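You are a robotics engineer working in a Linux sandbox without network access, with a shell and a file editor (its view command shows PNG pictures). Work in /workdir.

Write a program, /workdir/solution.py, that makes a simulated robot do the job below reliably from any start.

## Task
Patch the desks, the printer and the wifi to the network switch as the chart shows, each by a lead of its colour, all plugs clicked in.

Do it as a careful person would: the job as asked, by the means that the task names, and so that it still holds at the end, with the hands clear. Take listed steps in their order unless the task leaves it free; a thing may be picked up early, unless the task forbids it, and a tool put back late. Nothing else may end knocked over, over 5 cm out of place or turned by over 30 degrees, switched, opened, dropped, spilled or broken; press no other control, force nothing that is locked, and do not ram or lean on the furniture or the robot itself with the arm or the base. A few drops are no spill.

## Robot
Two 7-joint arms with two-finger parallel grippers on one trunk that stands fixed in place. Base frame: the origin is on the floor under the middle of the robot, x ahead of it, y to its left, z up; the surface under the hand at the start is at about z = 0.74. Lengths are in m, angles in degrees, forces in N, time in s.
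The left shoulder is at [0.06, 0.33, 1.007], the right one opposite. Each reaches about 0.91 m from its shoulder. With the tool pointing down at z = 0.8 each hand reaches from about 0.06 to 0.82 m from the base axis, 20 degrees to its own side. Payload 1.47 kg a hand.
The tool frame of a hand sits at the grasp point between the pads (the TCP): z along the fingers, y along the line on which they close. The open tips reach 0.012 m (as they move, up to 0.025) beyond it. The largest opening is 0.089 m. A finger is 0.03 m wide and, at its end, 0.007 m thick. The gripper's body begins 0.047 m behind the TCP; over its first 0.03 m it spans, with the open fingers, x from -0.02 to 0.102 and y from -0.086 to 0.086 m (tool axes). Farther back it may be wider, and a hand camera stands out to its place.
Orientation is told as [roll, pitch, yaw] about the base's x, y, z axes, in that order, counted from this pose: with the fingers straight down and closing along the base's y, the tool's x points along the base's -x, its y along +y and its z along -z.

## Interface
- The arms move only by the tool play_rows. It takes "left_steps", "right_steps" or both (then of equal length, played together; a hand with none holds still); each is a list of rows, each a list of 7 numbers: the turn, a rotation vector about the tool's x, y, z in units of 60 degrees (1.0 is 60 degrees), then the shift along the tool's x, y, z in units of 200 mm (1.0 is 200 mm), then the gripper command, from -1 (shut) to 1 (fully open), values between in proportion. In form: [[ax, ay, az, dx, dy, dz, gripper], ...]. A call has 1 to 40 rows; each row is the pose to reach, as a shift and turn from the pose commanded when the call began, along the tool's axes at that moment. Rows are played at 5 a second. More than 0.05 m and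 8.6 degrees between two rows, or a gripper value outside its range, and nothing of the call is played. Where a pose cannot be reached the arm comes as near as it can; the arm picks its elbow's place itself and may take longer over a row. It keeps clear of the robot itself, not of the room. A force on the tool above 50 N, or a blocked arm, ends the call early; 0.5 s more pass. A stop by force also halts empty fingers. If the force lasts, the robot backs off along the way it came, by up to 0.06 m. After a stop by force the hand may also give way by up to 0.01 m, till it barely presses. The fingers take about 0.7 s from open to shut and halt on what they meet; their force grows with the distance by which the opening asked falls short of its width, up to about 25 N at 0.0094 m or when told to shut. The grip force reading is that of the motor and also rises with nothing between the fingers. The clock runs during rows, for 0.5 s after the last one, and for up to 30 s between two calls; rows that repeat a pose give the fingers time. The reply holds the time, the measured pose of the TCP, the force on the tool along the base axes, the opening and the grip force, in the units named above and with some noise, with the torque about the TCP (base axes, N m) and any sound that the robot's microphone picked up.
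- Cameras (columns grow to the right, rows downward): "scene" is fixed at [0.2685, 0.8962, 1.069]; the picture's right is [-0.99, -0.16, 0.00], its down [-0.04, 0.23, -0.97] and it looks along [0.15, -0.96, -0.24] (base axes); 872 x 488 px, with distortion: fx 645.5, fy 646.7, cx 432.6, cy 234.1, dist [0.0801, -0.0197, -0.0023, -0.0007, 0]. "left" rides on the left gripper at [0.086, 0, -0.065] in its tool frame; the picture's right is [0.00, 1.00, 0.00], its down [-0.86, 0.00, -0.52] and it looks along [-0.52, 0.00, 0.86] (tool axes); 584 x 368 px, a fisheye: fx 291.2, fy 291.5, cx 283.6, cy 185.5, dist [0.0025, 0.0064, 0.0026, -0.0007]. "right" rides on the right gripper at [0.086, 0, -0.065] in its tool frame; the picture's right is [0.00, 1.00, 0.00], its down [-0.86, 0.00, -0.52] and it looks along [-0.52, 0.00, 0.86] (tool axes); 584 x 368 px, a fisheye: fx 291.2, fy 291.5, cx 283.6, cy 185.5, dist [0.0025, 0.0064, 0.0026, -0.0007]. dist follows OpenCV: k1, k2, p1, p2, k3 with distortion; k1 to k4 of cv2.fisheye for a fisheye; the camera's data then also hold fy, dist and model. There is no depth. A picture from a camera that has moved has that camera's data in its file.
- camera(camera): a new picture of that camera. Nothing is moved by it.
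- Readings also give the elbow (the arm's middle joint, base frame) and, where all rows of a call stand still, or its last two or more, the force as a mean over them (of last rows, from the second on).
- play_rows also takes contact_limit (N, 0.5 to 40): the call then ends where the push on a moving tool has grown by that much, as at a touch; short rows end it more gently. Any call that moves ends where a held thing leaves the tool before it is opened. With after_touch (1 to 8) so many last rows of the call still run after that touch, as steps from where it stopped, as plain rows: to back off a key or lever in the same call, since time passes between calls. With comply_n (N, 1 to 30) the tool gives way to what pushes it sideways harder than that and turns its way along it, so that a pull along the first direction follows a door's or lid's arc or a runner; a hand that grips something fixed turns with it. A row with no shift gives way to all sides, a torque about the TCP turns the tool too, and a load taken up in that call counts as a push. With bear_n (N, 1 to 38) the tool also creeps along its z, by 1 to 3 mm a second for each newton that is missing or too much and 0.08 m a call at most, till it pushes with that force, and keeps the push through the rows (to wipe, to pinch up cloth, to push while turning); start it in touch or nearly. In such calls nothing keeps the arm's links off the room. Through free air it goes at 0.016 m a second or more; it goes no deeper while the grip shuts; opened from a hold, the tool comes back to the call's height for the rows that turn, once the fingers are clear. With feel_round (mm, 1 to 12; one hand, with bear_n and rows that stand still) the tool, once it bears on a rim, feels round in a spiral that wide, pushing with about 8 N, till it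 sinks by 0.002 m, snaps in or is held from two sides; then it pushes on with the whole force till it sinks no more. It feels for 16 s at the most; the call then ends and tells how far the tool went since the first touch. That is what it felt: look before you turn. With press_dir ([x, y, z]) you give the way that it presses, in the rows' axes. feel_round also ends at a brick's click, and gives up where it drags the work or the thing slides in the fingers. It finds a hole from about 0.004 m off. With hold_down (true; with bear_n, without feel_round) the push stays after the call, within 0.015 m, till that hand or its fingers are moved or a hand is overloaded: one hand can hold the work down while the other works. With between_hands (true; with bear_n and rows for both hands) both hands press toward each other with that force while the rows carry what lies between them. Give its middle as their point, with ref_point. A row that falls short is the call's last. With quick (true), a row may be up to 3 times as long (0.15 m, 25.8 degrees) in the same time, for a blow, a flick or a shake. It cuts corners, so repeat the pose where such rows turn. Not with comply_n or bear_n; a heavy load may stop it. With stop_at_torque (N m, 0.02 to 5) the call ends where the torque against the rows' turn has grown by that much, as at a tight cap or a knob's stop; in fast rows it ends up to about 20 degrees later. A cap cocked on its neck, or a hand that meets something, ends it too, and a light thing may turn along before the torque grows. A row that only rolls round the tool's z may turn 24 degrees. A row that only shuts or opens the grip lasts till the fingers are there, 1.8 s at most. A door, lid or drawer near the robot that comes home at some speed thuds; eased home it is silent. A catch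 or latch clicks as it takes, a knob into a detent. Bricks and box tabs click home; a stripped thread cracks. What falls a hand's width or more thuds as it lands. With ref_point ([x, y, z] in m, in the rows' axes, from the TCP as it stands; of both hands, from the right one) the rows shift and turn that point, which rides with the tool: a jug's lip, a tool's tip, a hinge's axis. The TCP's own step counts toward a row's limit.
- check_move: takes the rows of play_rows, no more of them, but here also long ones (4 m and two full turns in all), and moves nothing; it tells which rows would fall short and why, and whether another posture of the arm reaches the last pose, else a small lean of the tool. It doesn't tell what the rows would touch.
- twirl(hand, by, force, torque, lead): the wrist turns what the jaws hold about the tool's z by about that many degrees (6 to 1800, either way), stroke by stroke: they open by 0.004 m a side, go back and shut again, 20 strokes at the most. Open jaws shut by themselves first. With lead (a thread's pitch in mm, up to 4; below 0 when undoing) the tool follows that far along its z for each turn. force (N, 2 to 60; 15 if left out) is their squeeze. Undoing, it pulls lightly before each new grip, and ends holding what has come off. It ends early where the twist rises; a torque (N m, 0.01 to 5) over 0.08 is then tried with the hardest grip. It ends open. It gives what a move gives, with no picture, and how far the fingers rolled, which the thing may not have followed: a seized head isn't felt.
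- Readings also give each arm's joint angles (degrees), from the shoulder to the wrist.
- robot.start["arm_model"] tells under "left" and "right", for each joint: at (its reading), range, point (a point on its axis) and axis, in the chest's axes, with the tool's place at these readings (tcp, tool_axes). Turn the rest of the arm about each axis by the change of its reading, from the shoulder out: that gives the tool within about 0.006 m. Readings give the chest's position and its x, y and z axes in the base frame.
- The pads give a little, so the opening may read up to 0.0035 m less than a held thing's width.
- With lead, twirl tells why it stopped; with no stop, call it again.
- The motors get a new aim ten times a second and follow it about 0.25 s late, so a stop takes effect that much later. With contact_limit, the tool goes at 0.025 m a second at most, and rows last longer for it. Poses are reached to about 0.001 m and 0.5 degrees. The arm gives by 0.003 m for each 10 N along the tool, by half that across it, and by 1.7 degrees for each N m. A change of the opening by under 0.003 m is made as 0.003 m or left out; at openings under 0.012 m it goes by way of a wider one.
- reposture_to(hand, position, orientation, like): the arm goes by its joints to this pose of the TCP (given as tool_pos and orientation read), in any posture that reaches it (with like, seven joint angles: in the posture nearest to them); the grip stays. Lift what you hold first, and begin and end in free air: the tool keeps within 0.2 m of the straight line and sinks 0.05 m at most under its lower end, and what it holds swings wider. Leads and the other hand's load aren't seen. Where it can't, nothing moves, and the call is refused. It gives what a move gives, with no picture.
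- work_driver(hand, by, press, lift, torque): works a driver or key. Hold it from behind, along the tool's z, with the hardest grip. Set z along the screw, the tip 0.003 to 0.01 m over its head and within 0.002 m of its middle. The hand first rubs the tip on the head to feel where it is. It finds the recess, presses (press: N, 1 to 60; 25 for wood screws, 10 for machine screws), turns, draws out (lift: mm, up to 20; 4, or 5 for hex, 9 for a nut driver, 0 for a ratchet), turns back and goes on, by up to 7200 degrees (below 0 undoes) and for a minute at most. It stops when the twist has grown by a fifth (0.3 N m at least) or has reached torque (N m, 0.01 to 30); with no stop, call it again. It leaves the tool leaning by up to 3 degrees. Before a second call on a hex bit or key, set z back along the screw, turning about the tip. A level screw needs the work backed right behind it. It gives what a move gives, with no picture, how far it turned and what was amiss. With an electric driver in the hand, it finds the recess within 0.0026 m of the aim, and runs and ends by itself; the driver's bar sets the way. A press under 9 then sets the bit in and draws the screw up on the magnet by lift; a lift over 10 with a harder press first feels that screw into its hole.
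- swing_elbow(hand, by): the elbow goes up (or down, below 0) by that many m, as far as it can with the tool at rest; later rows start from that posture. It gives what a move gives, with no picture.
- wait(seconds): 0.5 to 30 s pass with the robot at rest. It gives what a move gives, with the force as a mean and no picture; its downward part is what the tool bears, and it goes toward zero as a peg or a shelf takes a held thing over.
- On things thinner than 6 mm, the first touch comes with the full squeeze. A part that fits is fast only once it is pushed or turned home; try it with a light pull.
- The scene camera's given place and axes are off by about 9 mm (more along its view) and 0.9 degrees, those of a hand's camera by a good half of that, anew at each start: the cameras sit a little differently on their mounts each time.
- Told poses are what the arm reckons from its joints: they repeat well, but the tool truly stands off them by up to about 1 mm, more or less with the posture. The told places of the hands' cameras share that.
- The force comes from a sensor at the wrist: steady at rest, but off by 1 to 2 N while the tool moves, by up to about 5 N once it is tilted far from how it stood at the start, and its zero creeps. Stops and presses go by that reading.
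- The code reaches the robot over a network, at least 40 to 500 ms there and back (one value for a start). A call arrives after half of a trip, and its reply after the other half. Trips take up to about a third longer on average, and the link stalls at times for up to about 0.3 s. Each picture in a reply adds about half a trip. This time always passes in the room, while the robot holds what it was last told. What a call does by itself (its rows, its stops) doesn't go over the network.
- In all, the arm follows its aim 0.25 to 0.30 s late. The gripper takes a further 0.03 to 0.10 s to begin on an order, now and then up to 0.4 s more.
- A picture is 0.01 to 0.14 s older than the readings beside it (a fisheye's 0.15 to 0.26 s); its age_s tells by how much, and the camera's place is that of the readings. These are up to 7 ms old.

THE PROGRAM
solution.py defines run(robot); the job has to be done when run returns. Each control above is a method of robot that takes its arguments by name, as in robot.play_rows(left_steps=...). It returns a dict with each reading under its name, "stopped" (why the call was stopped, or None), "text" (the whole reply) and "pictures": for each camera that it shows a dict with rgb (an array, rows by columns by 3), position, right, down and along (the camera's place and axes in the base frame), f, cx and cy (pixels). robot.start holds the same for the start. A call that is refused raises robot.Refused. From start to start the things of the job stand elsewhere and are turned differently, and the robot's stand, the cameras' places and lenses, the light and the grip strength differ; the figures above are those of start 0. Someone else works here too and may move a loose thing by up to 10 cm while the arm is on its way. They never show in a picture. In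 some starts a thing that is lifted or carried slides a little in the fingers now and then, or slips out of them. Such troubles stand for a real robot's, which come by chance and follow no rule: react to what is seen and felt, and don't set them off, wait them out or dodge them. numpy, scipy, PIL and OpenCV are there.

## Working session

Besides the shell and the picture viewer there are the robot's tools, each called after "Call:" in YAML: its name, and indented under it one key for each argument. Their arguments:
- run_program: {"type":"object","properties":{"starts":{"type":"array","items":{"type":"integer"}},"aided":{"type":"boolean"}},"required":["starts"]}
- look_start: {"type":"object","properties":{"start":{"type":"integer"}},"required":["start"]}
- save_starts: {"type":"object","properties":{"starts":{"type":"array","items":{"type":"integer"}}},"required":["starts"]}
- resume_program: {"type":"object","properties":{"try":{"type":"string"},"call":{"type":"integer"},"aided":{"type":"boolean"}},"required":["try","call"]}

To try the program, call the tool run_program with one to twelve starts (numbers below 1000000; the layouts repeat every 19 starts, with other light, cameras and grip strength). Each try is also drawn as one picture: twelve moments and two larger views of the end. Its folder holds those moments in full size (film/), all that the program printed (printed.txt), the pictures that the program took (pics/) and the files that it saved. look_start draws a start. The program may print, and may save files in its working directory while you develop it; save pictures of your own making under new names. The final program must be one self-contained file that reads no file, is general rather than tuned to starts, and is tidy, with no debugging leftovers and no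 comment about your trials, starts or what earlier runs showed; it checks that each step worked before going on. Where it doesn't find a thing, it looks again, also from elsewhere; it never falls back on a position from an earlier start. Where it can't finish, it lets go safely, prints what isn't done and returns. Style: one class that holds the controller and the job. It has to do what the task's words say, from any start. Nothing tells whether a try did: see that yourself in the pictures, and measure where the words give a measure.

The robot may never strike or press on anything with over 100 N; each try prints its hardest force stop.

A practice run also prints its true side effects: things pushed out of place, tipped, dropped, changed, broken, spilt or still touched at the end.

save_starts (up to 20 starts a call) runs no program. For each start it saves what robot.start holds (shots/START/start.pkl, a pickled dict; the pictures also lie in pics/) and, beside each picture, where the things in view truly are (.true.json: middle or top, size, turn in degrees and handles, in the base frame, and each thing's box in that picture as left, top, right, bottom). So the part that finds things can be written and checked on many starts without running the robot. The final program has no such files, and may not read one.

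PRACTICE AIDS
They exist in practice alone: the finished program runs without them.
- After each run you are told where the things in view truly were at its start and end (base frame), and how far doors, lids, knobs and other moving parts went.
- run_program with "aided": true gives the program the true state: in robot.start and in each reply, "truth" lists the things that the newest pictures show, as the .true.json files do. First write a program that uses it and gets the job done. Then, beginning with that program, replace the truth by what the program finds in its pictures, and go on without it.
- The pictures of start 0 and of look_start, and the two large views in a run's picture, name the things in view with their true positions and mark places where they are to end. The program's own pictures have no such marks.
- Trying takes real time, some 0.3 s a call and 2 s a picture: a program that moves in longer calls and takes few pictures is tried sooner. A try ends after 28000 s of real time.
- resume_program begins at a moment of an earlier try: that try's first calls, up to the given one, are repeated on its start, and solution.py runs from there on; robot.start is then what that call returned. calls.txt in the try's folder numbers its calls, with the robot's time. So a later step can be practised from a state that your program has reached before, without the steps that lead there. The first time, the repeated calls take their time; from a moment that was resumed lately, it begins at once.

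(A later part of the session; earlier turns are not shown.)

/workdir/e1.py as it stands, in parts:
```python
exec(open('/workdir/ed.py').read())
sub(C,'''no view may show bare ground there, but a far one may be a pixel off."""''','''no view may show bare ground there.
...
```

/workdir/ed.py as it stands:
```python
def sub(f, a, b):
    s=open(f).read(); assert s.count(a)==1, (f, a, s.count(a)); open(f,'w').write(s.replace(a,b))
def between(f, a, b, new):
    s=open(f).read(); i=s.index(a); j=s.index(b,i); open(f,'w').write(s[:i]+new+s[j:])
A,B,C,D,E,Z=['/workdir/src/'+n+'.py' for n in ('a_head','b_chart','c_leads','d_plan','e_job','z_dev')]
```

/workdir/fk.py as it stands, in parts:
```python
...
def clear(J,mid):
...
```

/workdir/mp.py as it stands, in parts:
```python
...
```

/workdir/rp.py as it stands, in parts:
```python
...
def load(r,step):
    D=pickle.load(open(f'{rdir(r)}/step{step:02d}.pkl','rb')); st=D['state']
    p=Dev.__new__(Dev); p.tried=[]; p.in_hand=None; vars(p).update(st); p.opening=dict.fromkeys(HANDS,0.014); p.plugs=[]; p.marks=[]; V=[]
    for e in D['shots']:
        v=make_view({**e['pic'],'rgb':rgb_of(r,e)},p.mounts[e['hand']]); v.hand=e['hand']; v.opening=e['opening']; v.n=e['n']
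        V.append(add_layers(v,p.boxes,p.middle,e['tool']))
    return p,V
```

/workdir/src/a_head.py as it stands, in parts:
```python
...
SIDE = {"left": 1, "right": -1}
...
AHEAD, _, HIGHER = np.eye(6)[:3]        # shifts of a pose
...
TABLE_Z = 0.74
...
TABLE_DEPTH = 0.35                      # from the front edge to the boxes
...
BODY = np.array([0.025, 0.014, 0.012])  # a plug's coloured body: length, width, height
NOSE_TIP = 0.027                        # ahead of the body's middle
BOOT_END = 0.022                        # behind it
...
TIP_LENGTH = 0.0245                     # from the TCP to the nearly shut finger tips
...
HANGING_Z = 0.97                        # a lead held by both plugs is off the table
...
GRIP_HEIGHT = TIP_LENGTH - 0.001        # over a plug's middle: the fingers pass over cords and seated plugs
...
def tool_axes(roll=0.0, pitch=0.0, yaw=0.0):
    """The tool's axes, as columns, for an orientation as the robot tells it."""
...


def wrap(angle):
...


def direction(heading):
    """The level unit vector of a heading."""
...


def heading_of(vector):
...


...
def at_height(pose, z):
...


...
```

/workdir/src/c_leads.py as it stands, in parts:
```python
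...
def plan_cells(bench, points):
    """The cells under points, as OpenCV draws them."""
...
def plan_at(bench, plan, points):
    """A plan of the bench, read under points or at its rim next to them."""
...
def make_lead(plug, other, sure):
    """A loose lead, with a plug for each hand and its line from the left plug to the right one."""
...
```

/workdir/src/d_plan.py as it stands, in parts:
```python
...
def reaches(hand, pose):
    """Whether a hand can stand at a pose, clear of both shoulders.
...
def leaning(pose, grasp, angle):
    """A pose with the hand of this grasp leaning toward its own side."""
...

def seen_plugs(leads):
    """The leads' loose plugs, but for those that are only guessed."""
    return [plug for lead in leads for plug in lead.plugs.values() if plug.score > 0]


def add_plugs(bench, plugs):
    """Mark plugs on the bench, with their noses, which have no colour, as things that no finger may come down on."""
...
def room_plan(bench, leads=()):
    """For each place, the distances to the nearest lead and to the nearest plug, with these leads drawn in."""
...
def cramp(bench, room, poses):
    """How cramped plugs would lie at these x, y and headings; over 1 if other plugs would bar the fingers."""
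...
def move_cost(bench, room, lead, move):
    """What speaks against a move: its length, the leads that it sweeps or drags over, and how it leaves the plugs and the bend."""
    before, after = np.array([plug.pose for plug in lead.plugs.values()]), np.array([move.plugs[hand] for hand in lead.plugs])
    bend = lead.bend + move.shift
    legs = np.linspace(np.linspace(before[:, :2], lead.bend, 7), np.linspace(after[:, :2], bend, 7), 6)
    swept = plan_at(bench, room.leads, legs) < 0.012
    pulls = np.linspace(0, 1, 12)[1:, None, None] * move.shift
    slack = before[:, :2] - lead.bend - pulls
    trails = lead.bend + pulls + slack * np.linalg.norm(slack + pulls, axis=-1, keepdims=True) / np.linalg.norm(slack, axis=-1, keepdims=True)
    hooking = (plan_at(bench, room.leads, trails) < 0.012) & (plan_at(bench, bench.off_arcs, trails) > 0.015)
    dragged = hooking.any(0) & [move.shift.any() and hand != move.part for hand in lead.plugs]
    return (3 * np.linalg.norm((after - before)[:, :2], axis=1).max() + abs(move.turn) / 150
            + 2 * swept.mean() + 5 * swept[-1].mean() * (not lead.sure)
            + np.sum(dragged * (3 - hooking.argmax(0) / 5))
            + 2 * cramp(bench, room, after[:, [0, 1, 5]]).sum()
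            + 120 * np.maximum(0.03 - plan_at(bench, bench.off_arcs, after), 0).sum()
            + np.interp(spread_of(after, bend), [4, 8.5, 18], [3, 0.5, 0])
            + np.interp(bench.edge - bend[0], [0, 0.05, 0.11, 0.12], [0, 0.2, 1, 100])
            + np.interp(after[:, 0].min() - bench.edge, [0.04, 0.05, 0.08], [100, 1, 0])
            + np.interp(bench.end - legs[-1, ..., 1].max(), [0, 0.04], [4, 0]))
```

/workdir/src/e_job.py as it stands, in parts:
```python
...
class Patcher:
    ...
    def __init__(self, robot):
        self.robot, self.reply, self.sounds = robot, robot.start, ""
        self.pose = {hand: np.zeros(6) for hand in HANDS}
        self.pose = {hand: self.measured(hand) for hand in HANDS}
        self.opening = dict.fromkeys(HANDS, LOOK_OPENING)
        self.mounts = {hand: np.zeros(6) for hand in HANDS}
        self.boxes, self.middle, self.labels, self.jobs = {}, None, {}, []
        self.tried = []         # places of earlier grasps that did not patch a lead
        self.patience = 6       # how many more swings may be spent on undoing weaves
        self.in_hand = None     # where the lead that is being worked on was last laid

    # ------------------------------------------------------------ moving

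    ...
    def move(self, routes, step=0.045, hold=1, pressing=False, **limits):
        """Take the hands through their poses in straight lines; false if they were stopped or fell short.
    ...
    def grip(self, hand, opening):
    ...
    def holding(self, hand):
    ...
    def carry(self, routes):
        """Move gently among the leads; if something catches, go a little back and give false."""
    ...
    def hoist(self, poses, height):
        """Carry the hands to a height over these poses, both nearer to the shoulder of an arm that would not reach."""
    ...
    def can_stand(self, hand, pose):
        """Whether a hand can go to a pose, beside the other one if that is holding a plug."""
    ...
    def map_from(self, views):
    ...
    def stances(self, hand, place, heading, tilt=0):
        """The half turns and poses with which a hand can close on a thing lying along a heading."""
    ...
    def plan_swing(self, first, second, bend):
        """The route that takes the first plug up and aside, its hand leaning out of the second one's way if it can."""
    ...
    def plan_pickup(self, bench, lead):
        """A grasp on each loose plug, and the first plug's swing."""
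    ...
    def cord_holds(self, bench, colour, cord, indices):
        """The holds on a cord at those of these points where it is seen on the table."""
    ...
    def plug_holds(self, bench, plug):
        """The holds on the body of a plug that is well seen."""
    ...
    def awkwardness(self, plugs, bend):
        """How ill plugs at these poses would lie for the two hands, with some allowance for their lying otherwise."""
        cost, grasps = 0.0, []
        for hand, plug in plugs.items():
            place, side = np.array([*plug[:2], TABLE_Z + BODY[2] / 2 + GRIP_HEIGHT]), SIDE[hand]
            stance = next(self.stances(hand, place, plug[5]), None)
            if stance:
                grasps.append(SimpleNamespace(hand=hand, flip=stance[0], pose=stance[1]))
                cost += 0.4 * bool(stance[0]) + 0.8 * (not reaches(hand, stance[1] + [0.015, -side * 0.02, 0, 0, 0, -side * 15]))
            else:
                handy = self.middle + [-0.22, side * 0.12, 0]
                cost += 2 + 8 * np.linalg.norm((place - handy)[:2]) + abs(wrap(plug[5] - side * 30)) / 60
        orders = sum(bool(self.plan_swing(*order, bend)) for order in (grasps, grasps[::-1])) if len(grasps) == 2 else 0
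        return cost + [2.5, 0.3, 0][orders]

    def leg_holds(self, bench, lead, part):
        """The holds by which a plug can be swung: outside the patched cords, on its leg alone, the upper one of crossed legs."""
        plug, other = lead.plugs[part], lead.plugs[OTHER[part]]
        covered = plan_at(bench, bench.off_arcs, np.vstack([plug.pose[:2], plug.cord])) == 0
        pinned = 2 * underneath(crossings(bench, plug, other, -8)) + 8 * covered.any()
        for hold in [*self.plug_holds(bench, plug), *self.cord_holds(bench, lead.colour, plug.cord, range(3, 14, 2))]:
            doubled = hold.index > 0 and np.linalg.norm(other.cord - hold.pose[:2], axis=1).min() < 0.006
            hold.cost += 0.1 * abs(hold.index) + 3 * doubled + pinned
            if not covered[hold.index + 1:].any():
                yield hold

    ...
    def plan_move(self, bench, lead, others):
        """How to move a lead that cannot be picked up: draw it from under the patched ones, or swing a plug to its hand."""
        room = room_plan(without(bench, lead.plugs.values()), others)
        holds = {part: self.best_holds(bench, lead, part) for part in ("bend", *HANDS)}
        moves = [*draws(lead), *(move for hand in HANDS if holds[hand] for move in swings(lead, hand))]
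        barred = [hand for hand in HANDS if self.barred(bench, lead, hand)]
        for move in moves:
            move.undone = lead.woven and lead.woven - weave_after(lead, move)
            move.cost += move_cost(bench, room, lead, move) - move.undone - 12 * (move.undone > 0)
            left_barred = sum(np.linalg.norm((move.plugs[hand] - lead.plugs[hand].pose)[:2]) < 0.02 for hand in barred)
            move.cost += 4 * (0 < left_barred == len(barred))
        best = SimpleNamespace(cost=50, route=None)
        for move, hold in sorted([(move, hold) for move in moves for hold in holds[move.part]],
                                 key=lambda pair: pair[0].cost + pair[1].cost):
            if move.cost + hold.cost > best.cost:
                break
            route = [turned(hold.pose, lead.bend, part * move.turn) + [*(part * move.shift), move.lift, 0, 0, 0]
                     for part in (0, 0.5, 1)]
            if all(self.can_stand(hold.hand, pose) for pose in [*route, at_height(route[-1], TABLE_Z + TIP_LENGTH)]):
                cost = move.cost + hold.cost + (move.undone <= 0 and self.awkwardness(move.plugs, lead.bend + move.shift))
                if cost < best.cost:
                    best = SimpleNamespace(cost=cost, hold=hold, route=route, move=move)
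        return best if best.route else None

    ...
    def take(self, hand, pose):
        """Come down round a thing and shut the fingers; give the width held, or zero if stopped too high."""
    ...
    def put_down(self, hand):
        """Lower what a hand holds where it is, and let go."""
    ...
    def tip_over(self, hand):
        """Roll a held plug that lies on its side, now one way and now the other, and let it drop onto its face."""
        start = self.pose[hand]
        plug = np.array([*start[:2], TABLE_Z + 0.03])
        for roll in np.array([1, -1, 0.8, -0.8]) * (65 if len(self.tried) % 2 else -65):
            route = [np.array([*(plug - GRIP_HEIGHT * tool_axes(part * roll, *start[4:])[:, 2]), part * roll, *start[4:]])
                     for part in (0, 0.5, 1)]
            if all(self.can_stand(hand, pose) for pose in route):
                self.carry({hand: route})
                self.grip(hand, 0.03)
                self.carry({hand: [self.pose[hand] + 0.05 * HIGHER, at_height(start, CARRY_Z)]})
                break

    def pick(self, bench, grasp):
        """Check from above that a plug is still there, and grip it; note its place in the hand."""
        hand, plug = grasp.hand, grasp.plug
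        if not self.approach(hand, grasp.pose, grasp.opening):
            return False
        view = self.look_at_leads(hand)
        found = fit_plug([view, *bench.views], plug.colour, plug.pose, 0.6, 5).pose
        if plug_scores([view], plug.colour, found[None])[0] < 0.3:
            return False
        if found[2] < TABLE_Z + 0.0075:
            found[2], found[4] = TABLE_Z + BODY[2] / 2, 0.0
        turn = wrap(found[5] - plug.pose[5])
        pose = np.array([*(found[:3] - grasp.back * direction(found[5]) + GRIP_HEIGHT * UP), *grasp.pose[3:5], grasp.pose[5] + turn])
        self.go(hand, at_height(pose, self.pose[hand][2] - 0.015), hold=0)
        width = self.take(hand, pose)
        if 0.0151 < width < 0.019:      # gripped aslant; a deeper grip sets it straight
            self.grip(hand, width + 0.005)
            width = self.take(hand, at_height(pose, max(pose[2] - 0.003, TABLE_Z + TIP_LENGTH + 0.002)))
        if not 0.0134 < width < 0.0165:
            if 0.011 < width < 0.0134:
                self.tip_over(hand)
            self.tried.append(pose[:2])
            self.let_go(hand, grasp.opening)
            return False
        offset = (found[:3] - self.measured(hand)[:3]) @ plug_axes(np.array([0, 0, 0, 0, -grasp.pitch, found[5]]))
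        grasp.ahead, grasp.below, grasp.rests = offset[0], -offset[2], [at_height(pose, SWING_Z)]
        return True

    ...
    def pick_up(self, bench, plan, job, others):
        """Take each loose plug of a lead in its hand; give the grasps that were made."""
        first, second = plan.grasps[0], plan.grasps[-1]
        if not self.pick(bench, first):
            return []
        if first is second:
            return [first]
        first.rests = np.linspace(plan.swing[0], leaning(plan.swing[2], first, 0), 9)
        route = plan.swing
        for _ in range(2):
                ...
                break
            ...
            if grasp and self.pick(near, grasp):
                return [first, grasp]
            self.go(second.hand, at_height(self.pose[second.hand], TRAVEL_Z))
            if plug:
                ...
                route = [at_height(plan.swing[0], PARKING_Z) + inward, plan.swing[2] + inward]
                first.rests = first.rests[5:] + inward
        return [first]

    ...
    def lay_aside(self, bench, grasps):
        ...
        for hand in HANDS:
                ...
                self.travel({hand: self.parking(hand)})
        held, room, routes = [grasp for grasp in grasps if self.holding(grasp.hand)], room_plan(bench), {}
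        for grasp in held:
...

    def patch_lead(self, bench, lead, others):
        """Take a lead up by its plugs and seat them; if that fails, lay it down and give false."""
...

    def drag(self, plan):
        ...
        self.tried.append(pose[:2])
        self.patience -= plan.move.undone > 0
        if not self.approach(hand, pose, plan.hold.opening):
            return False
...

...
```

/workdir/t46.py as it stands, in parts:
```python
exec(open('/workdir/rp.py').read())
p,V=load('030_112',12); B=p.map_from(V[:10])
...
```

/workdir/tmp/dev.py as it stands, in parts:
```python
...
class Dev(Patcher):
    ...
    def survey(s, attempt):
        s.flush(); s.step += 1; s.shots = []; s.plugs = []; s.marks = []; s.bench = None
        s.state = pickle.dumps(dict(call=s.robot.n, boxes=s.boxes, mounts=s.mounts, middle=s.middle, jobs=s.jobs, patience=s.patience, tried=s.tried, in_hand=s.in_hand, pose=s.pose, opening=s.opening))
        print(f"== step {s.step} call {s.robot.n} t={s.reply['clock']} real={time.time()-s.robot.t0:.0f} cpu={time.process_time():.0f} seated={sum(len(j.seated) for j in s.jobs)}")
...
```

```bash
cd /workdir && python3 sm.py 030_105:0:24 | cut -c1-200; python3 mp.py 4 0.52 030_105:1-12
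```

```text
##### 030_105
0 s0 PATCHG4 L(0.57,-0.05,z6,h3) w14.9 fp(0.57,-0.09,h-4) R(0.57,-0.09,z7,h-4) w14.3 ok ok
1 s2 drawR lk4(0.40,0.06)>(0.26,-0.09,141)c4.9 w4.3
2 s2 PATCHR7 R(0.46,-0.08,z6,h-6) w14.9 fp(0.42,0.06,h23) L(0.42,0.06,z8,h23) w14.3 ok ok
3 s4 drawB lk7(0.35,0.04)>(0.29,0.01,169)c1.7 w4.0
4 s4 swingrB lk3(0.44,0.03)>(0.40,-0.08,-21)c1.3 w4.3
5 s4 PATCHB0 L(0.47,0.08,z6,h19) w14.9 fp(0.44,-0.09,h-29) R(0.44,-0.09,z6,h-29) w14.3 ok ok
6 s6 miss:g drawG lk-10(0.38,0.16)>(0.28,0.10,19)c3.2 w4.3
7 s6 PATCHG3 R(0.46,0.13,z6,h22) w14.3 fp(0.44,0.15,h23) L(0.44,0.15,z7,h23) w14.9 ok ok
8 s8 PATCHB2 L(0.50,-0.13,z6,h34) w14.3 fp(0.52,-0.17,h30) RF(0.52,-0.17,z7,h30) w14.9 ok ok
9 s10 drawY lk-9(0.41,0.22)>(0.28,0.20,12)c4.2 w4.3
10 s10 swinglY lk3(0.43,0.21)>(0.40,0.27,27)c0.8 w4.0
11 s10 PATCHY6 R(0.47,0.19,z6,h0) w14.3 fp(0.44,0.29,h28) L(0.44,0.29,z7,h28) w14.3 ok ok
12 s12 drawG rk9(0.48,-0.29)>(0.31,-0.17,-192)c3.3 w4.3
13 s12 PATCHG5 R(0.48,-0.23,z6,h-26) w14.3 fp(0.48,-0.20,h-16) L(0.48,-0.20,z7,h-16) w14.3 SHORT NOpresent LAY_ASIDE SHORT snag
14 s12 PATCHG5 R(0.45,-0.30,z6,h-55) w14.3 fp(0.52,-0.20,h-22) L(0.52,-0.20,z6,h-22) w14.9 SHORT NOpresent LAY_ASIDE SHORT snag snag snag snag snag
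15 s12 PATCHG5 L(0.53,-0.20,z6,h-28) w14.3 fp(0.45,-0.29,h-58) R(0.45,-0.29,z6,h-58) w14.3 ok ok
16 s14 drawB lk-7(0.48,0.26)>(0.28,0.14,41)c3.7 w3.7
17 s14 miss:b drawB lk-9(0.31,0.16)>(0.30,0.05,56)c8.8 w4.0
18 s14 miss:b drawB rk19(0.31,0.07)>(0.36,-0.13,-99)c8.1 w4.0
19 s14 drawB rk13(0.36,-0.15)>(0.38,-0.18,-93)c4.6 w4.0
20 s14 miss:b drawB rk5(0.37,-0.24)>(0.47,-0.31,-69)c7.4 w3.7
21 s14 miss:b drawB rk3(0.47,-0.31)>(0.58,-0.33,-49)c12. w4.0
22 s14 miss:b drawB rk3(0.58,-0.33)>(0.62,-0.32,-41)c16. w3.7
23 s14 swinglB rk-1(0.53,-0.24)>(0.43,-0.18,-32)c6.1 w4.3
```

View /workdir/tmp/a.png

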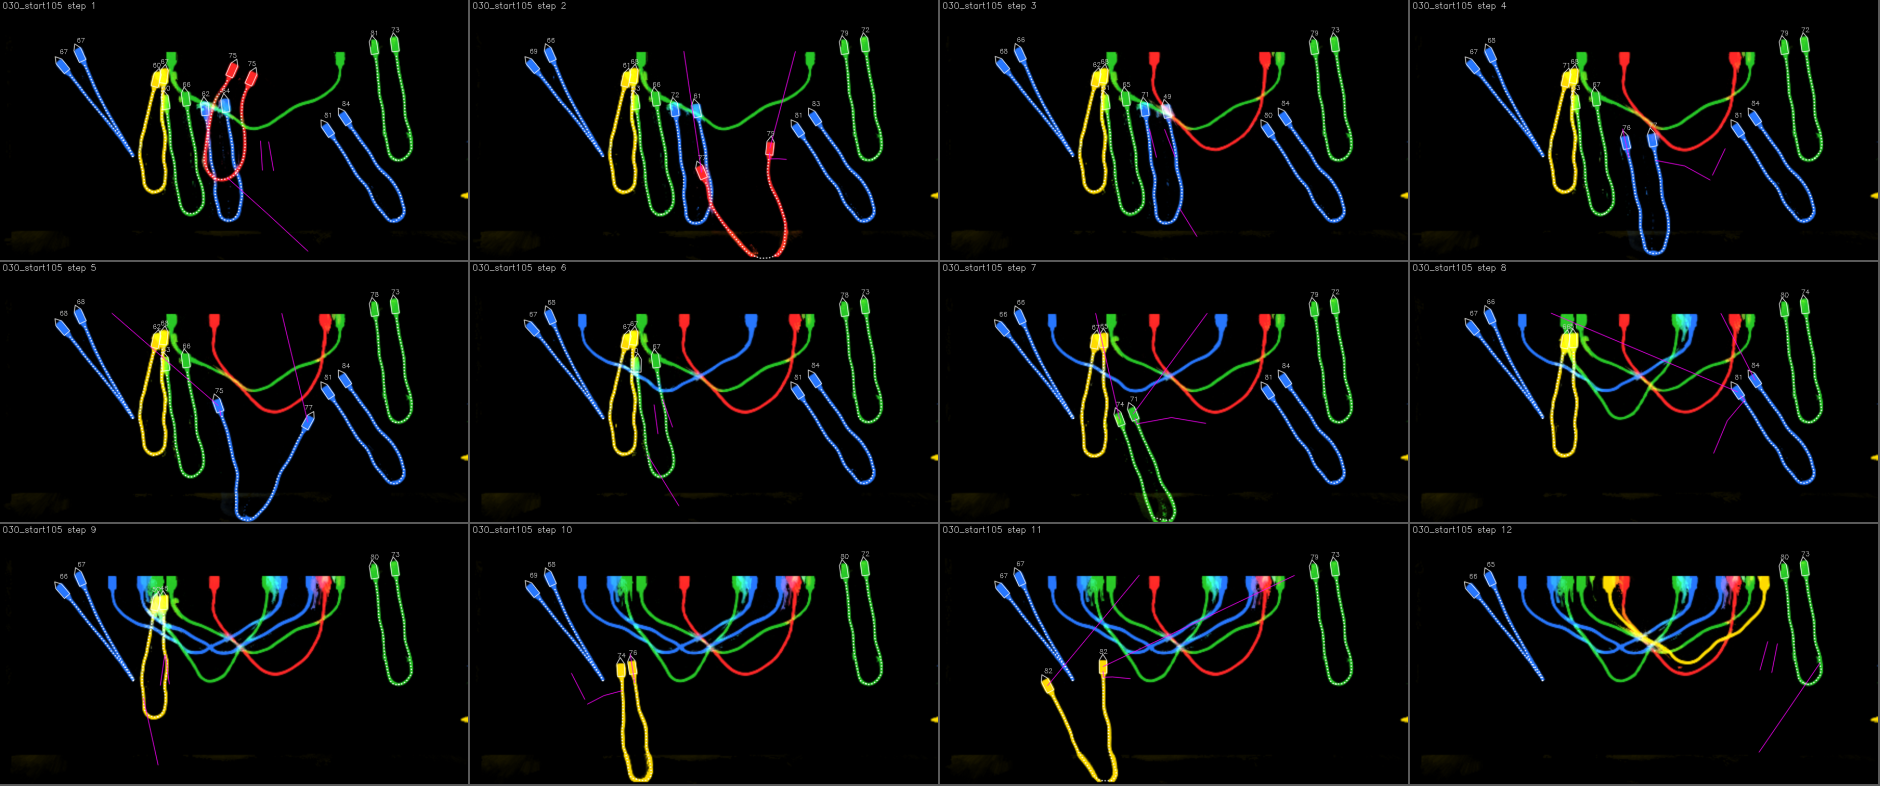

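```bash
cd /workdir && python3 mp.py 3 0.68 030_105:16-21; python3 t45.py 030_105:16:b 030_105:17:b 030_105:18:b 030_105:19:b; python3 t41.py 030_105:16:b 030_105:17:b 030_105:18:b 030_105:19:b | cut -c1-260
```

```text
030_105:16:b mean 6 10 12 12 15 19 24 28 29 37 44 29 14 29 36 17 4 4 5 7 8 7 7 8 8 12 10
      top 10 18 22 18 22 22 26 34 34 38 46 46 14 30 50 46 6 6 10 14 14 10 14 14 14 26 18
030_105:17:b mean nan 13 9 8 7 8 6 6 7 10 7 10 20 23 14 17 42 24 18 13 7 10 7 6 6 6 8 13
      top 0 26 18 14 10 10 10 10 10 14 14 38 46 50 18 18 46 46 42 34 14 14 10 10 10 10 14 26
030_105:18:b mean 8 11 8 10 10 8 7 6 5 16 nan nan nan nan nan 20 8 8 26 25 24 9 9 7 7 8 9 13
      top 14 22 22 14 14 14 14 10 6 42 0 0 0 0 0 26 14 34 38 30 30 26 18 10 10 14 14 26
030_105:19:b mean nan 13 9 8 13 8 11 9 8 15 15 11 14 34 30 14 17 22 23 24 14 9 6 7 8 11 12
      top 0 26 18 14 22 26 22 18 14 30 42 18 22 34 42 30 22 30 34 38 30 14 10 14 14 22 18
### 030_105:16:b edge 0.299 bend [0.4467 0.2447] [0.6186 0.3802 0.7497 0.0 2.2 41.2] [0.6418 0.3459 0.7462 0.0 -1.4 23.5] True
bend holds [('l', 3, 30, 0.4), ('r', -1, -170, 3.6), ('l', -7, 221, 0.6), ('r', -1, 10, 3.3), ('l', -7, 41, 0.3), ('r', 1, -149, 1.4)]
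     [(3.2, 0.3, 0.3, 0.0, 0.24), (3.5, 0.3, 0.3, 0.0, 0.25), (2.8, 1.1, 0.3, 7.0, 0.2)]
     [(3.2, 0.3, 0.3, 0.0, 0.24), (3.5, 0.3, 0.3, 0.0, 0.25), (2.8, 1.1, 0.3, 7.0, 0.2)]
left offarcs 0.0505409
left holds [('l', 3, 221, 0.5), ('l', 3, 41, 0.2), ('l', -1, 221, 1.1), ('l', -1, 41, 0.8)]
     [(0.2, 9.1, 0.2, 9.0, 0.0), (0.2, 9.1, 0.2, 12.0, 0.0), (0.3, 9.1, 0.2, 15.0, 0.0)]
     [(0.2, 9.1, 0.2, 9.0, 0.0), (0.2, 9.1, 0.2, 12.0, 0.0), (0.3, 9.1, 0.2, 15.0, 0.0)]
right offarcs 0.033465784
right holds [('l', 7, 204, 1.2), ('l', 7, 24, 0.9)]
     [(7.4, 0.0, 1.2, -81.0, 0.0), (7.4, 0.0, 1.2, -84.0, 0.0), (7.4, 0.0, 1.2, -87.0, 0.0)]
     [(7.4, 0.0, 1.2, -81.0, 0.0), (7.4, 0.0, 1.2, -84.0, 0.0), (7.4, 0.0, 1.2, -87.0, 0.0)]
### 030_105:17:b edge 0.299 bend [0.2633 0.1195] [0.4150 0.2398 0.7469 0.0 -2.9 -168.1] [0.4331 0.2364 0.7476 0.0 -2.1 33.1] True
bend holds [('r', -9, -147, 1.2), ('l', -9, 213, 1.0), ('r', -9, 33, 0.9), ('l', -9, 33, 0.7), ('l', 13, 33, 1.1), ('r', 13, -147, 1.0)]
     [(6.8, 1.1, 0.7, 23.0, 0.13), (6.9, 1.1, 0.7, 21.0, 0.12), (6.9, 1.1, 0.7, 25.0, 0.15)]
     [(6.8, 1.1, 0.7, 23.0, 0.13), (6.9, 1.1, 0.7, 21.0, 0.12), (6.9, 1.1, 0.7, 25.0, 0.15)]
left offarcs 0.10199349
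left holds [('r', 13, -147, 17.9), ('l', 13, 213, 17.7), ('r', 13, 33, 17.6), ('l', 13, 33, 17.4)]
     [(2.3, 1.5, 17.4, 15.0, 0.0), (2.5, 1.5, 17.4, 12.0, 0.0), (2.6, 1.5, 17.4, 18.0, 0.0)]
     [(2.3, 1.5, 17.4, 15.0, 0.0), (2.5, 1.5, 17.4, 12.0, 0.0), (2.6, 1.5, 17.4, 18.0, 0.0)]
right offarcs 0.10812209
right holds [('r', -1, -147, 13.1), ('l', -1, 213, 12.9), ('r', -1, 33, 12.8), ('l', -1, 33, 12.6), ('r', 13, -147, 6.2), ('l', 13, 213, 6.0), ('r', 13, 33, 5.9), ('l', 13, 33, 5.7)]
     [(2.4, 0.7, 5.7, -15.0, 0.0), (2.5, 0.7, 5.7, -12.0, 0.0), (2.5, 0.7, 5.7, -18.0, 0.0)]
     [(2.4, 0.7, 5.7, -15.0, 0.0), (2.5, 0.7, 5.7, -12.0, 0.0), (2.5, 0.7, 5.7, -18.0, 0.0)]
### 030_105:18:b edge 0.299 bend [ 0.2507 -0.0493] [0.3466 0.1210 0.7464 0.0 1.0 61.3] [0.3860 0.1653 0.7474 0.0 0.2 54.8] True
bend holds [('l', 19, 50, 4.2), ('r', 19, -130, 4.0)]
     [(3.6, 0.7, 4.0, 32.0, 0.25), (3.7, 0.7, 4.0, 30.0, 0.22), (3.7, 0.7, 4.0, 31.0, 0.24)]
     [(3.6, 0.7, 4.0, 32.0, 0.25), (3.7, 0.7, 4.0, 30.0, 0.22), (3.7, 0.7, 4.0, 31.0, 0.24)]
left offarcs 0.098704726
left holds [('r', 3, -123, 6.0), ('l', 3, 237, 5.9), ('l', 3, 57, 5.6)]
     [(1.2, 8.9, 5.6, 0.0, 0.2), (4.1, 8.3, 5.6, 10.0, 0.16), (4.5, 8.3, 5.6, 10.0, 0.12)]
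     [(1.2, 8.9, 5.6, 0.0, 0.2), (4.1, 8.3, 5.6, 10.0, 0.16), (4.5, 8.3, 5.6, 10.0, 0.12)]
right offarcs 0.079400554
right holds [('r', 13, -131, 11.6), ('l', 13, 229, 11.5), ('l', 13, 49, 11.2), ('r', 13, 49, 11.3), ('r', -1, -125, 15.8), ('l', -1, 235, 15.7), ('l', -1, 55, 15.4)]
     [(4.8, 1.1, 11.2, -10.0, 0.04), (4.8, 1.1, 11.2, -10.0, 0.08), (9.1, 0.0, 11.2, -60.0, 0.04)]
     [(4.8, 1.1, 11.2, -10.0, 0.04), (4.8, 1.1, 11.2, -10.0, 0.08), (9.1, 0.0, 11.2, -60.0, 0.04)]
### 030_105:19:b edge 0.299 bend [ 0.3481 -0.2286] [0.3778 -0.0141 0.7500 0.0 -7.4 83.5] [0.3900 -0.0137 0.7471 0.0 -1.7 78.5] True
bend holds [('r', -5, -103, 0.9), ('l', -5, 77, 0.9), ('l', 13, 79, 1.2), ('r', 1, -274, 1.6), ('r', 13, -101, 0.8), ('r', -1, -38, 10.7), ('l', -1, 142, 10.6)]
     [(3.2, 0.7, 0.8, 5.0, 0.04), (3.2, 0.7, 0.8, 7.0, 0.04), (3.2, 0.7, 0.8, 9.0, 0.06)]
     [(3.2, 0.7, 0.8, 5.0, 0.04), (3.2, 0.7, 0.8, 7.0, 0.04), (3.2, 0.7, 0.8, 9.0, 0.06)]
left offarcs 0.06410438
left holds [('r', 7, -97, 4.5), ('r', -1, -97, 17.0), ('l', 7, 83, 4.2), ('l', -1, 83, 16.8)]
     [(6.4, 0.4, 4.2, 0.0, 0.2), (51.4, 0.7, 4.2, 9.0, 0.0), (100.3, 0.7, 4.2, 15.0, 0.0)]
     [(6.4, 0.4, 4.2, 0.0, 0.2), (51.4, 0.7, 4.2, 9.0, 0.0), (100.3, 0.7, 4.2, 15.0, 0.0)]
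right offarcs 0.05240563
right holds [('r', -1, -101, 43.1), ('l', -1, 79, 42.9), ('r', 13, -107, 6.1), ('l', 13, 73, 5.9)]
     [(1.6, 0.0, 6.1, -93.0, 0.0), (1.7, 0.0, 6.1, -96.0, 0.0), (1.7, 0.0, 6.1, -99.0, 0.0)]
     [(1.6, 0.0, 6.1, -93.0, 0.0), (1.7, 0.0, 6.1, -96.0, 0.0), (1.7, 0.0, 6.1, -99.0, 0.0)]
```

View /workdir/tmp/a.png

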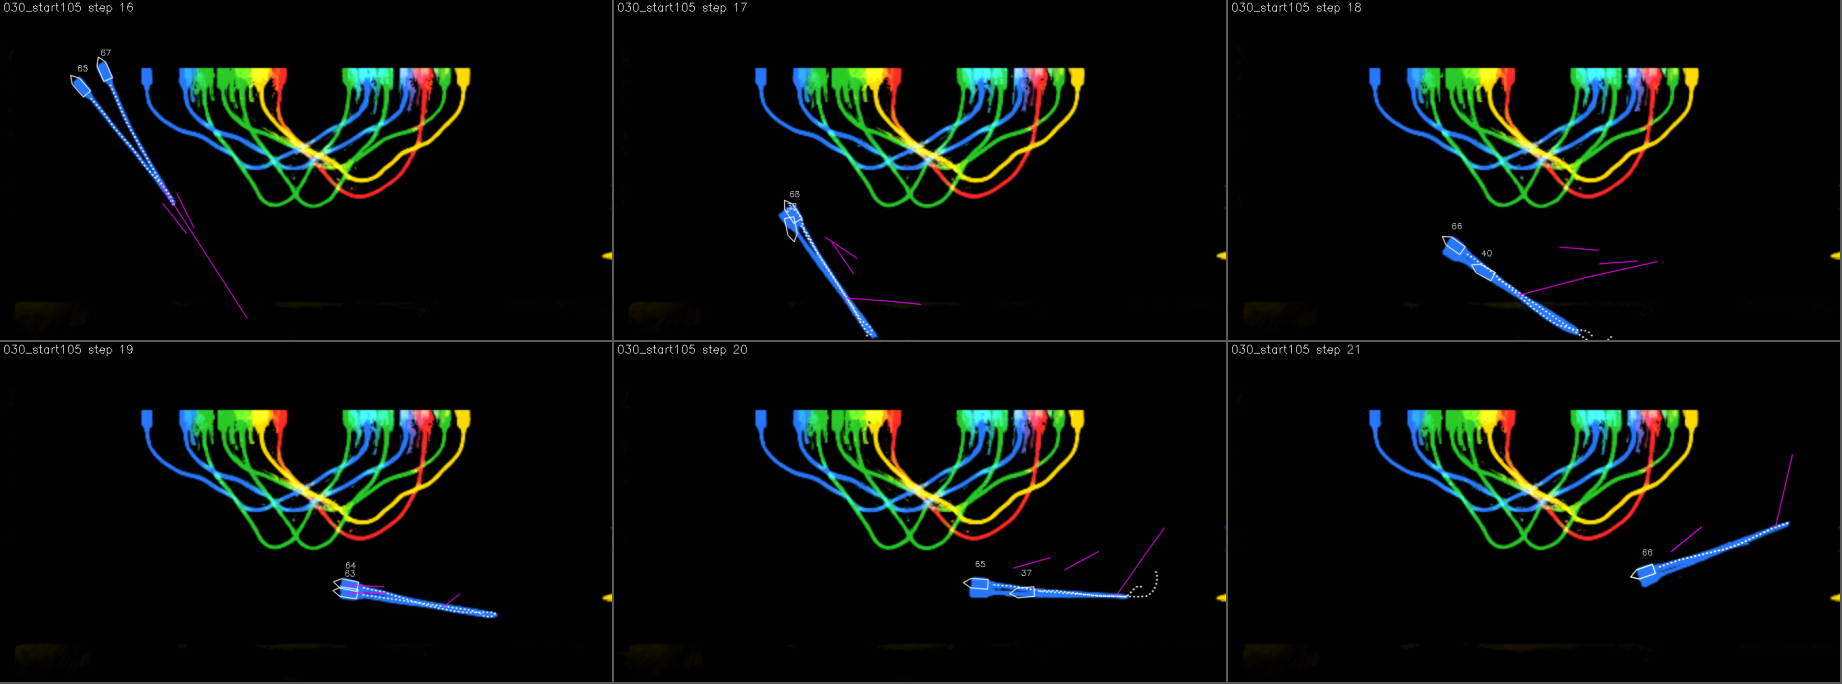

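```bash
cd /workdir && python3 sm.py 026_48 | cut -c1-200 | grep "B"; python3 sm.py 030_105:23:45 | cut -c1-160; grep -c "tip_over" runs/02[5-9]*/out.txt runs/030*/out.txt | grep -v ":0"
```

```text
1 s2 PATCHB0 L(0.50,-0.13,z6,h35) w14.4 fp(0.52,-0.16,h28) RF(0.52,-0.16,z6,h28) w14.4 ok ok
5 s6 miss:g drawB lk43(0.35,0.04)>(0.28,-0.01,172)c1.8 w4.4
6 s6 miss:g swingrB lk5(0.42,0.01)>(0.38,-0.10,-26)c1.5 w4.4
7 s6 miss:g PATCHB2 L(0.46,0.07,z6,h26) w14.4 fp(0.43,-0.12,h-30) R(0.43,-0.12,z6,h-30) w14.4 ok ok
16 s14 drawB lk31(0.46,0.25)>(0.26,0.12,30)c2.8 w4.0
17 s14 miss:b drawB rk47(0.33,0.16)>(0.31,0.07,-128)c3.3 w4.4
18 s14 miss:b swingrB lk13(0.33,0.09)>(0.40,0.13,34)c3.9 w4.0
19 s14 miss:b swingrB lk3(0.45,0.16)>(0.45,-0.10,-46)c2.5 w4.0
20 s14 drawB lk43(0.34,-0.00)>(0.27,-0.10,178)c1.5 w4.4
21 s14 PATCHB1 L(0.42,0.05,z6,h40) w14.4 fp(0.46,-0.11,h-12) R(0.46,-0.11,z7,h-12) w14.4 ok ok
##### 030_105
23 s14 swinglB rk-1(0.53,-0.24)>(0.43,-0.18,-32)c6.1 w4.3
24 s14 drawB rk11(0.58,-0.29)>(0.62,-0.28,-27)c7.3 w4.0
25 s14 miss:b swinglB rk13(0.57,-0.25)>(0.49,-0.24,-18)c12. w4.3
26 s14 drawB rk5(0.57,-0.27)>(0.61,-0.29,-18)c6.2 w3.7
27 s14 miss:b drawB rk1(0.61,-0.28)>(0.61,-0.32,-36)c11. w3.7
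28 s14 miss:b drawB rk4(0.63,-0.32)>(0.66,-0.31,-23)c16. w4.0
29 s14 miss:b swingrB rk11(0.55,-0.26)>(0.58,-0.23,-47)c18. w7.1
30 s14 miss:b drawB rk1(0.68,-0.32)>(0.75,-0.29,-8)c16. w4.0
31 s14 miss:b drawB rk11(0.67,-0.28)>(0.73,-0.39,-26)c15. w4.0
32 s14 swingrB rk3(0.65,-0.32)>(0.56,-0.24,-37)c13. w4.3
33 s14 swinglB rk3(0.54,-0.28)>(0.44,-0.21,-17)c4.2 w4.0
34 s14 swinglB lk3(0.44,-0.21)>(0.43,-0.23,173)c3.5 w4.0
35 s14 swinglB lk3(0.43,-0.23)>(0.44,-0.21,164)c3.5 w4.0
36 s14 swinglB lk5(0.45,-0.21)>(0.44,-0.23,174)c3.7 w4.0
37 s14 swinglB lk5(0.44,-0.23)>(0.45,-0.21,166)c3.7 w4.0
38 s14 swingrB lk3(0.47,-0.16)>(0.49,-0.14,125)c3.5 w4.3
39 s14 drawB rk-7(0.59,-0.25)>(0.62,-0.28,-25)c3.6 w4.0
40 s14 drawB rk7(0.61,-0.30)>(0.64,-0.29,-20)c3.4 w4.3
41 s14 swinglB rk3(0.50,-0.23)>(0.42,-0.21,-13)c3.6 w4.0
42 s14 drawB rk5(0.56,-0.28)>(0.60,-0.30,-28)c3.5 w4.3
43 s14 drawB rk-9(0.60,-0.27)>(0.60,-0.30,-44)c4.0 w4.3
44 s14     if s.step >= s.cap: raise KeyError('limit') KeyError: 'limit' END steps=44 seated=14 t=2873.2 real=3784 cpu=365
runs/029_start93/out.txt:4
runs/030_start95/out.txt:22
```

```bash
cd /workdir && cat > e2.py <<'E'
exec(open('/workdir/ed.py').read())
# lay_aside
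between(E,'''        held, room, routes = [grasp for grasp''','''    def patch_lead(''','''        room = room_plan(bench)
        rests = {grasp.hand: grasp.rests[cramp(bench, room, np.array(grasp.rests)[:, [0, 1, 5]] - [0, 0, grasp.flip]).argmin()]
                 for grasp in grasps if self.holding(grasp.hand)}
        if rests:
            height = HANGING_Z if len(rests) == 2 else max(self.pose[hand][2] for hand in rests)
            if self.hoist({hand: self.pose[hand] for hand in rests}, height):
                self.hoist(rests, height)
            self.carry({hand: [rest] for hand, rest in rests.items()})
        for hand in rests:
            self.put_down(hand)

''')
sub(E,'''        first.rests = np.linspace(plan.swing[0], leaning(plan.swing[2], first, 0), 9)
''','''        first.rests = np.linspace(leaning(plan.swing[2], first, 0), plan.swing[1], 5)
''')
sub(E,'''                return [first, grasp]
''','''                first.rests = [self.pose[first.hand]]
                return [first, grasp]
''')
sub(E,'''first.rests = first.rests[5:] + inward''','''first.rests += inward''')
# slanting grips
sub(D,'''def seen_plugs(leads):''','''def rolled(pose, roll):
    """A pose with the hand rolled about the plug between its finger tips."""
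    plug = pose[:3] + GRIP_HEIGHT * tool_axes(*pose[3:])[:, 2]
    return np.array([*(plug - GRIP_HEIGHT * tool_axes(roll, *pose[4:])[:, 2]), roll, *pose[4:]])


def seen_plugs(leads):''')
between(E,'''        plug = np.array([*start[:2], TABLE_Z + 0.03])''','''            if all(self.can_stand(hand, pose) for pose in route):''','''        for roll in np.array([1, -1, 0.8, -0.8]) * (65 if len(self.tried) % 2 else -65):
            route = [rolled(at_height(start, TABLE_Z + 0.03 + GRIP_HEIGHT), part * roll) for part in (0, 0.5, 1)]
''')
sub(E,'''    def pick(self, bench, grasp):''','''    def take_plug(self, hand, pose):
        """Grip a plug: deeper if it is caught aslant, and from either side if the jaws turn it on edge. Give the width held."""
        width = self.take(hand, pose)
        if 0.0151 < width < 0.019:
            self.grip(hand, width + 0.005)
            width = self.take(hand, at_height(pose, max(pose[2] - 0.003, TABLE_Z + TIP_LENGTH + 0.002)))
        for slanted in (rolled(pose + 0.001 * HIGHER, roll) for roll in (22, -22)):
            if 0.011 < width < FLAT_WIDTH and self.can_stand(hand, slanted):
                self.grip(hand, 0.021)
                self.carry({hand: [slanted]})
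                self.grip(hand, 0.0)
                self.carry({hand: [pose + 0.001 * HIGHER]})
                width = self.width(hand)
        return width

    def pick(self, bench, grasp):''')
between(E,'''        width = self.take(hand, pose)
        if 0.0151 < width < 0.019:      #''','''                self.tip_over(hand)''','''        width = self.take_plug(hand, pose)
        if not FLAT_WIDTH < width < 0.0165:
            if 0.011 < width <= FLAT_WIDTH:
''')
sub(A,'''NOSE_TIP = 0.027 ''','''FLAT_WIDTH = 0.0134                     # the jaws read less than this on a plug that stands on edge
NOSE_TIP = 0.027 ''')
# leg holds further from the plug
between(E,'''        for hold in [*self.plug_holds(bench, plug), *self.cord_holds(bench, lead.colour, plug.cord, range(3, 14, 2))]:''','''            if not covered[hold.index''','''        for hold in [*self.plug_holds(bench, plug), *self.cord_holds(bench, lead.colour, plug.cord, range(3, 20, 2))]:
            doubled = (hold.index > 0 and hold.pose[2] < TABLE_Z + TIP_LENGTH + 0.008
                       and np.linalg.norm(other.cord - hold.pose[:2], axis=1).min() < 0.006)
            hold.cost += np.interp(hold.index, [1, 13, 19], [0.1, 1.3, 3]) + 3 * doubled + pinned
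''')
# potential
between(E,'''        cost, grasps = 0.0, []
        for hand, plug in plugs.items():''','''    def leg_holds(''','''        cost, detour, grasps = 0.0, 2.5, []
        for hand, plug in plugs.items():
            place, side = np.array([*plug[:2], TABLE_Z + BODY[2] / 2 + GRIP_HEIGHT]), SIDE[hand]
            away, askew = np.linalg.norm(plug[:2] - self.middle[:2] - [-0.22, side * 0.12]), abs(wrap(plug[5] - side * 30))
            detour += 8 * max(away - 0.1, 0) + max(askew - 30, 0) / 35
            stance = next(self.stances(hand, place, plug[5]), None)
            if stance:
                grasps.append(SimpleNamespace(hand=hand, flip=stance[0], pose=stance[1]))
                cost += 0.4 * bool(stance[0]) + 0.8 * (not reaches(hand, stance[1] + [0.015, -side * 0.02, 0, 0, 0, -side * 15]))
            else:
                cost += 1.5 + 3 * away
        orders = sum(bool(self.plan_swing(*order, bend)) for order in (grasps, grasps[::-1])) if len(grasps) == 2 else 0
        return cost + [detour, 0.3, 0][orders]

''')
# escalation
sub(E,'''            move.cost += 4 * (0 < left_barred == len(barred))
''','''            move.cost += 4 * (0 < left_barred == len(barred)) + 2.5 * self.moves.count((lead.colour, move.part))
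''')
sub(E,'''best = SimpleNamespace(cost=cost, hold=hold, route=route, move=move)''','''best = SimpleNamespace(cost=cost, hold=hold, route=route, move=move, colour=lead.colour)''')
sub(E,'''        self.patience -= plan.move.undone > 0
''','''        self.moves.append((plan.colour, plan.move.part))
        self.patience -= plan.move.undone > 0
''')
sub(E,'''            self.in_hand = None
            return True''','''            self.in_hand = None
            self.moves.clear()
            return True''')
sub(E,'''        self.patience = 6 ''','''        self.moves = []         # the colours and parts of the leads moved since one was patched
        self.patience = 6 ''')
sub(D,'''            + np.interp(bench.end - legs[-1, ..., 1].max(), [0, 0.04], [4, 0]))''','''            + np.interp(bench.end - legs[-1, ..., 1].max(), [0, 0.04], [4, 0])
            + 100 * np.clip(legs[-1, ::6, :, 0] - np.maximum(legs[0, ::6, :, 0], bench.edge + TABLE_DEPTH - 0.04), 0, 0.1).max())''')
sub(Z,"tried=s.tried,","tried=s.tried, moves=s.moves,")
sub('/workdir/rp.py',"p.tried=[];","p.tried=[]; p.moves=[];")
E
python3 e2.py
cat > t47.py <<'E'
exec(open('/workdir/rp.py').read())
# kinematic test of the planner: one lead anywhere, seven arcs patched
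p,V=load('030_105',16); B0=p.map_from(V[:10]); p.flush=lambda:None
keep=(B0.off_arcs<0.02); G0=B0.grid*keep[...,None,None]
def scene(bend,poses):
    g=G0.copy(); plugs=[]
    for q in poses:
        st=q[:2]-BOOT_END*direction(q[5])[:2]; pl=SimpleNamespace(colour=0,pose=q,score=.8,cord=np.linspace(st,bend,34)); plugs.append(pl)
    lead=make_lead(*plugs,True)
    n=direction(heading_of(np.mean([q[:2] for q in poses],0)-bend)+90)[:2]
    for h,pl in lead.plugs.items():
        s=np.arange(34)[::-1]*0.006; pl.cord=pl.cord+SIDE[h]*np.outer(0.014*np.sin(np.minimum(s/0.02,np.pi/2))*np.minimum((0.198-s)/0.1,1),n)
    lead=make_lead(*plugs,True); lead.woven=0; lead.crossed=[]
    m=np.zeros(g.shape[:2],np.uint8); cv2.polylines(m,[plan_cells(B0,lead.cord)],False,1,2); g[m>0,:2,0]=1
    B=SimpleNamespace(**{**vars(B0),'grid':g,'filled':g.sum(-1)}); add_plugs(B,plugs)
    return B,lead
rng=np.random.default_rng(int(sys.argv[1])); n=0
while n<int(sys.argv[2]):
    bend=p.middle[:2]+rng.uniform([-0.40,-0.38],[-0.02,0.38]); h=rng.uniform(-180,180); sp=rng.choice([5,11,11,40])
    poses=[np.array([*(bend+0.215*direction(h+s*sp/2)[:2]),0.746,0,0,wrap(h+s*sp/2)]) for s in (1,-1)]
    pts=np.vstack([np.linspace(bend,q[:2],8) for q in poses]); rel=pts-p.middle[:2]
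    if plan_at(B0,B0.off_arcs,bend)<0.02 or np.abs(rel[:,1]).max()>0.41 or rel[:,0].max()>-0.02 or min(q[0] for q in poses)<B0.edge+0.02: continue
    n+=1; p.tried=[]; p.moves=[]; o=[f'b({bend[0]:.2f},{bend[1]:.2f}) h{h:.0f} sp{sp}:']; t=time.time()
    for k in range(12):
        B,lead=scene(bend,poses)
        if p.plan_pickup(B,lead): o.append('PICK'); break
        pl=p.plan_move(B,lead,[])
        if not pl: o.append('NONE'); break
        m=pl.move; o.append(f'{m.part[0]}{m.turn:.0f}/{np.linalg.norm(m.shift)*100:.0f}c{pl.cost:.0f}'); p.tried.append(pl.hold.pose[:2]); p.moves.append((0,m.part))
        bend=bend+m.shift; poses=list(m.plugs.values())
    else: o.append('STUCK')
    print(k,*o,f'{time.time()-t:.0f}s',flush=True)
E
(timeout 550 python3 t47.py 1 45 > tmp/k1.txt 2>&1 & timeout 550 python3 t47.py 2 45 > tmp/k2.txt 2>&1; wait); cat tmp/k1.txt tmp/k2.txt | cut -d' ' -f1 | sort -n | uniq -c; cat tmp/k1.txt tmp/k2.txt | awk '$1>3 || /NONE/' | cut -c1-220
```

```text
     16 0
     38 1
     27 2
      4 3
      1 4
      1 6
      3 11
4 b(0.55,-0.18) h-151 sp5: b31/24c14 b8/4c33 b32/25c47 l0/20c3 PICK 9s
6 b(0.62,0.43) h-165 sp40: r30/4c16 l30/0c15 r30/4c13 b11/6c9 r-0/16c12 b7/16c4 PICK 10s
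11 b(0.55,-0.29) h172 sp40: b17/8c17 l-18/0c15 r-9/0c15 l-9/0c16 r-9/0c16 b-9/4c16 r-9/0c18 l-10/4c17 b-16/8c16 b-8/4c18 l-10/16c15 b-20/12c12 STUCK 38s
11 b(0.56,-0.24) h168 sp5: b7/4c16 r-12/0c13 l9/0c15 l-9/0c16 b-8/4c16 r-18/0c15 l-20/4c17 b-14/7c16 r-9/0c16 l-20/20c16 b-22/20c10 PICK 39s
11 b(0.55,-0.30) h-174 sp11: b7/7c18 r-15/0c18 l-9/0c17 r-9/0c19 l-10/4c18 b2/4c17 r-9/0c19 l-9/0c18 b-8/4c19 r-18/0c20 l-20/8c19 b-11/6c18 STUCK 28s
```

```bash
cd /workdir && python3 t30.py 3 0.68 030_105:16 030_105:17 030_105:18 030_105:19 030_105:20 030_105:21 | grep -E "###|PATCH|DRAG|Error" | cut -c1-190; python3 sm.py 030_95:0:30 | grep Y | cut -c1-200
```

```text
### 030_105:16
  DRAG draw blue {hold={hand=left pose=[0.4767 0.2635 0.7890 0.0 0.0 41.2] opening=0.0200 core=0.0080 index=-7 cost=0.2740} route=([0.4767 0.2635 0.8090 0.0 0.0 41.2], [0.3780 0.1998 0.8090 
### 030_105:17
  DRAG draw blue {hold={hand=left pose=[0.3092 0.1605 0.7695 0.0 0.0 32.9] opening=0.0140 core=0.0080 index=-9 cost=0.7064} route=([0.3092 0.1605 0.7895 0.0 0.0 32.9], [0.3074 0.1043 0.7895 
### 030_105:18
  DRAG draw blue {hold={hand=right pose=[0.3130 0.0728 0.7807 0.0 0.0 -129.7] opening=0.0140 core=0.0080 index=19 cost=3.9551} route=([0.3130 0.0728 0.8007 0.0 0.0 -129.7], [0.3379 -0.0241 0
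### 030_105:19
  DRAG swingr blue {hold={hand=right pose=[0.3616 -0.1219 0.7808 0.0 0.0 -106.0] opening=0.0200 core=0.0080 index=15 cost=2.3350} route=([0.3616 -0.1219 0.8308 0.0 0.0 -106.0], [0.4348 -0.16
### 030_105:20
  DRAG draw blue {hold={hand=right pose=[0.3732 -0.2384 0.7889 0.0 0.0 -92.8] opening=0.0200 core=0.0080 index=5 cost=0.1975} route=([0.3732 -0.2384 0.8089 0.0 0.0 -92.8], [0.3725 -0.2809 0.
### 030_105:21
  DRAG draw blue {hold={hand=right pose=[0.4751 -0.3055 0.7843 0.0 0.0 -70.9] opening=0.0200 core=0.0080 index=3 cost=0.0754} route=([0.4751 -0.3055 0.8043 0.0 0.0 -70.9], [0.4639 -0.3208 0.
1 s2 PATCHY6 LF(0.44,0.23,z6,h-45) w14.8 fp(0.41,0.25,h-75) fp(0.41,0.26,h-74) LAY_ASIDE
13 s12 miss:y swinglY lk9(0.37,0.30)>(0.58,0.40,195)c5.9 w4.5
14 s12 swinglY lk9(0.58,0.40)>(0.69,0.36,172)c8.9 w4.5 snag
17 s14 swingrY lk9(0.56,0.42)>(0.46,0.50,132)c20. w4.5
18 s14 swinglY lk5(0.54,0.42)>(0.64,0.46,151)c13. w0.0
19 s14 swinglY lk9(0.53,0.44)>(0.57,0.46,170)c13. w3.9
20 s14 drawY lk17(0.50,0.45)>(0.36,0.43,149)c10. w4.5
21 s14 swingrY lk3(0.43,0.39)>(0.31,0.23,94)c2.1 w4.5
22 s14 PATCHY6 LF(0.46,0.39,z9,h-38) w12.0 TIP_OVER NOpick LAY_ASIDE
23 s14 swinglY lk9(0.40,0.41)>(0.40,0.43,21)c1.2 w4.5
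24 s14 swingrY lk3(0.36,0.29)>(0.29,0.17,81)c1.6 w3.9
25 s14 swinglY lk3(0.42,0.37)>(0.41,0.40,159)c1.2 w4.5
26 s14 PATCHY6 LF(0.45,0.38,z9,h-25) w12.3 TIP_OVER NOpick LAY_ASIDE
27 s14 swinglY lk3(0.41,0.40)>(0.41,0.43,166)c1.0 w4.5
28 s14 PATCHY6 LF(0.45,0.42,z10,h-16) w12.3 TIP_OVER NOpick LAY_ASIDE
29 s14 swinglY lk3(0.41,0.43)>(0.41,0.40,154)c1.1 w4.5
```

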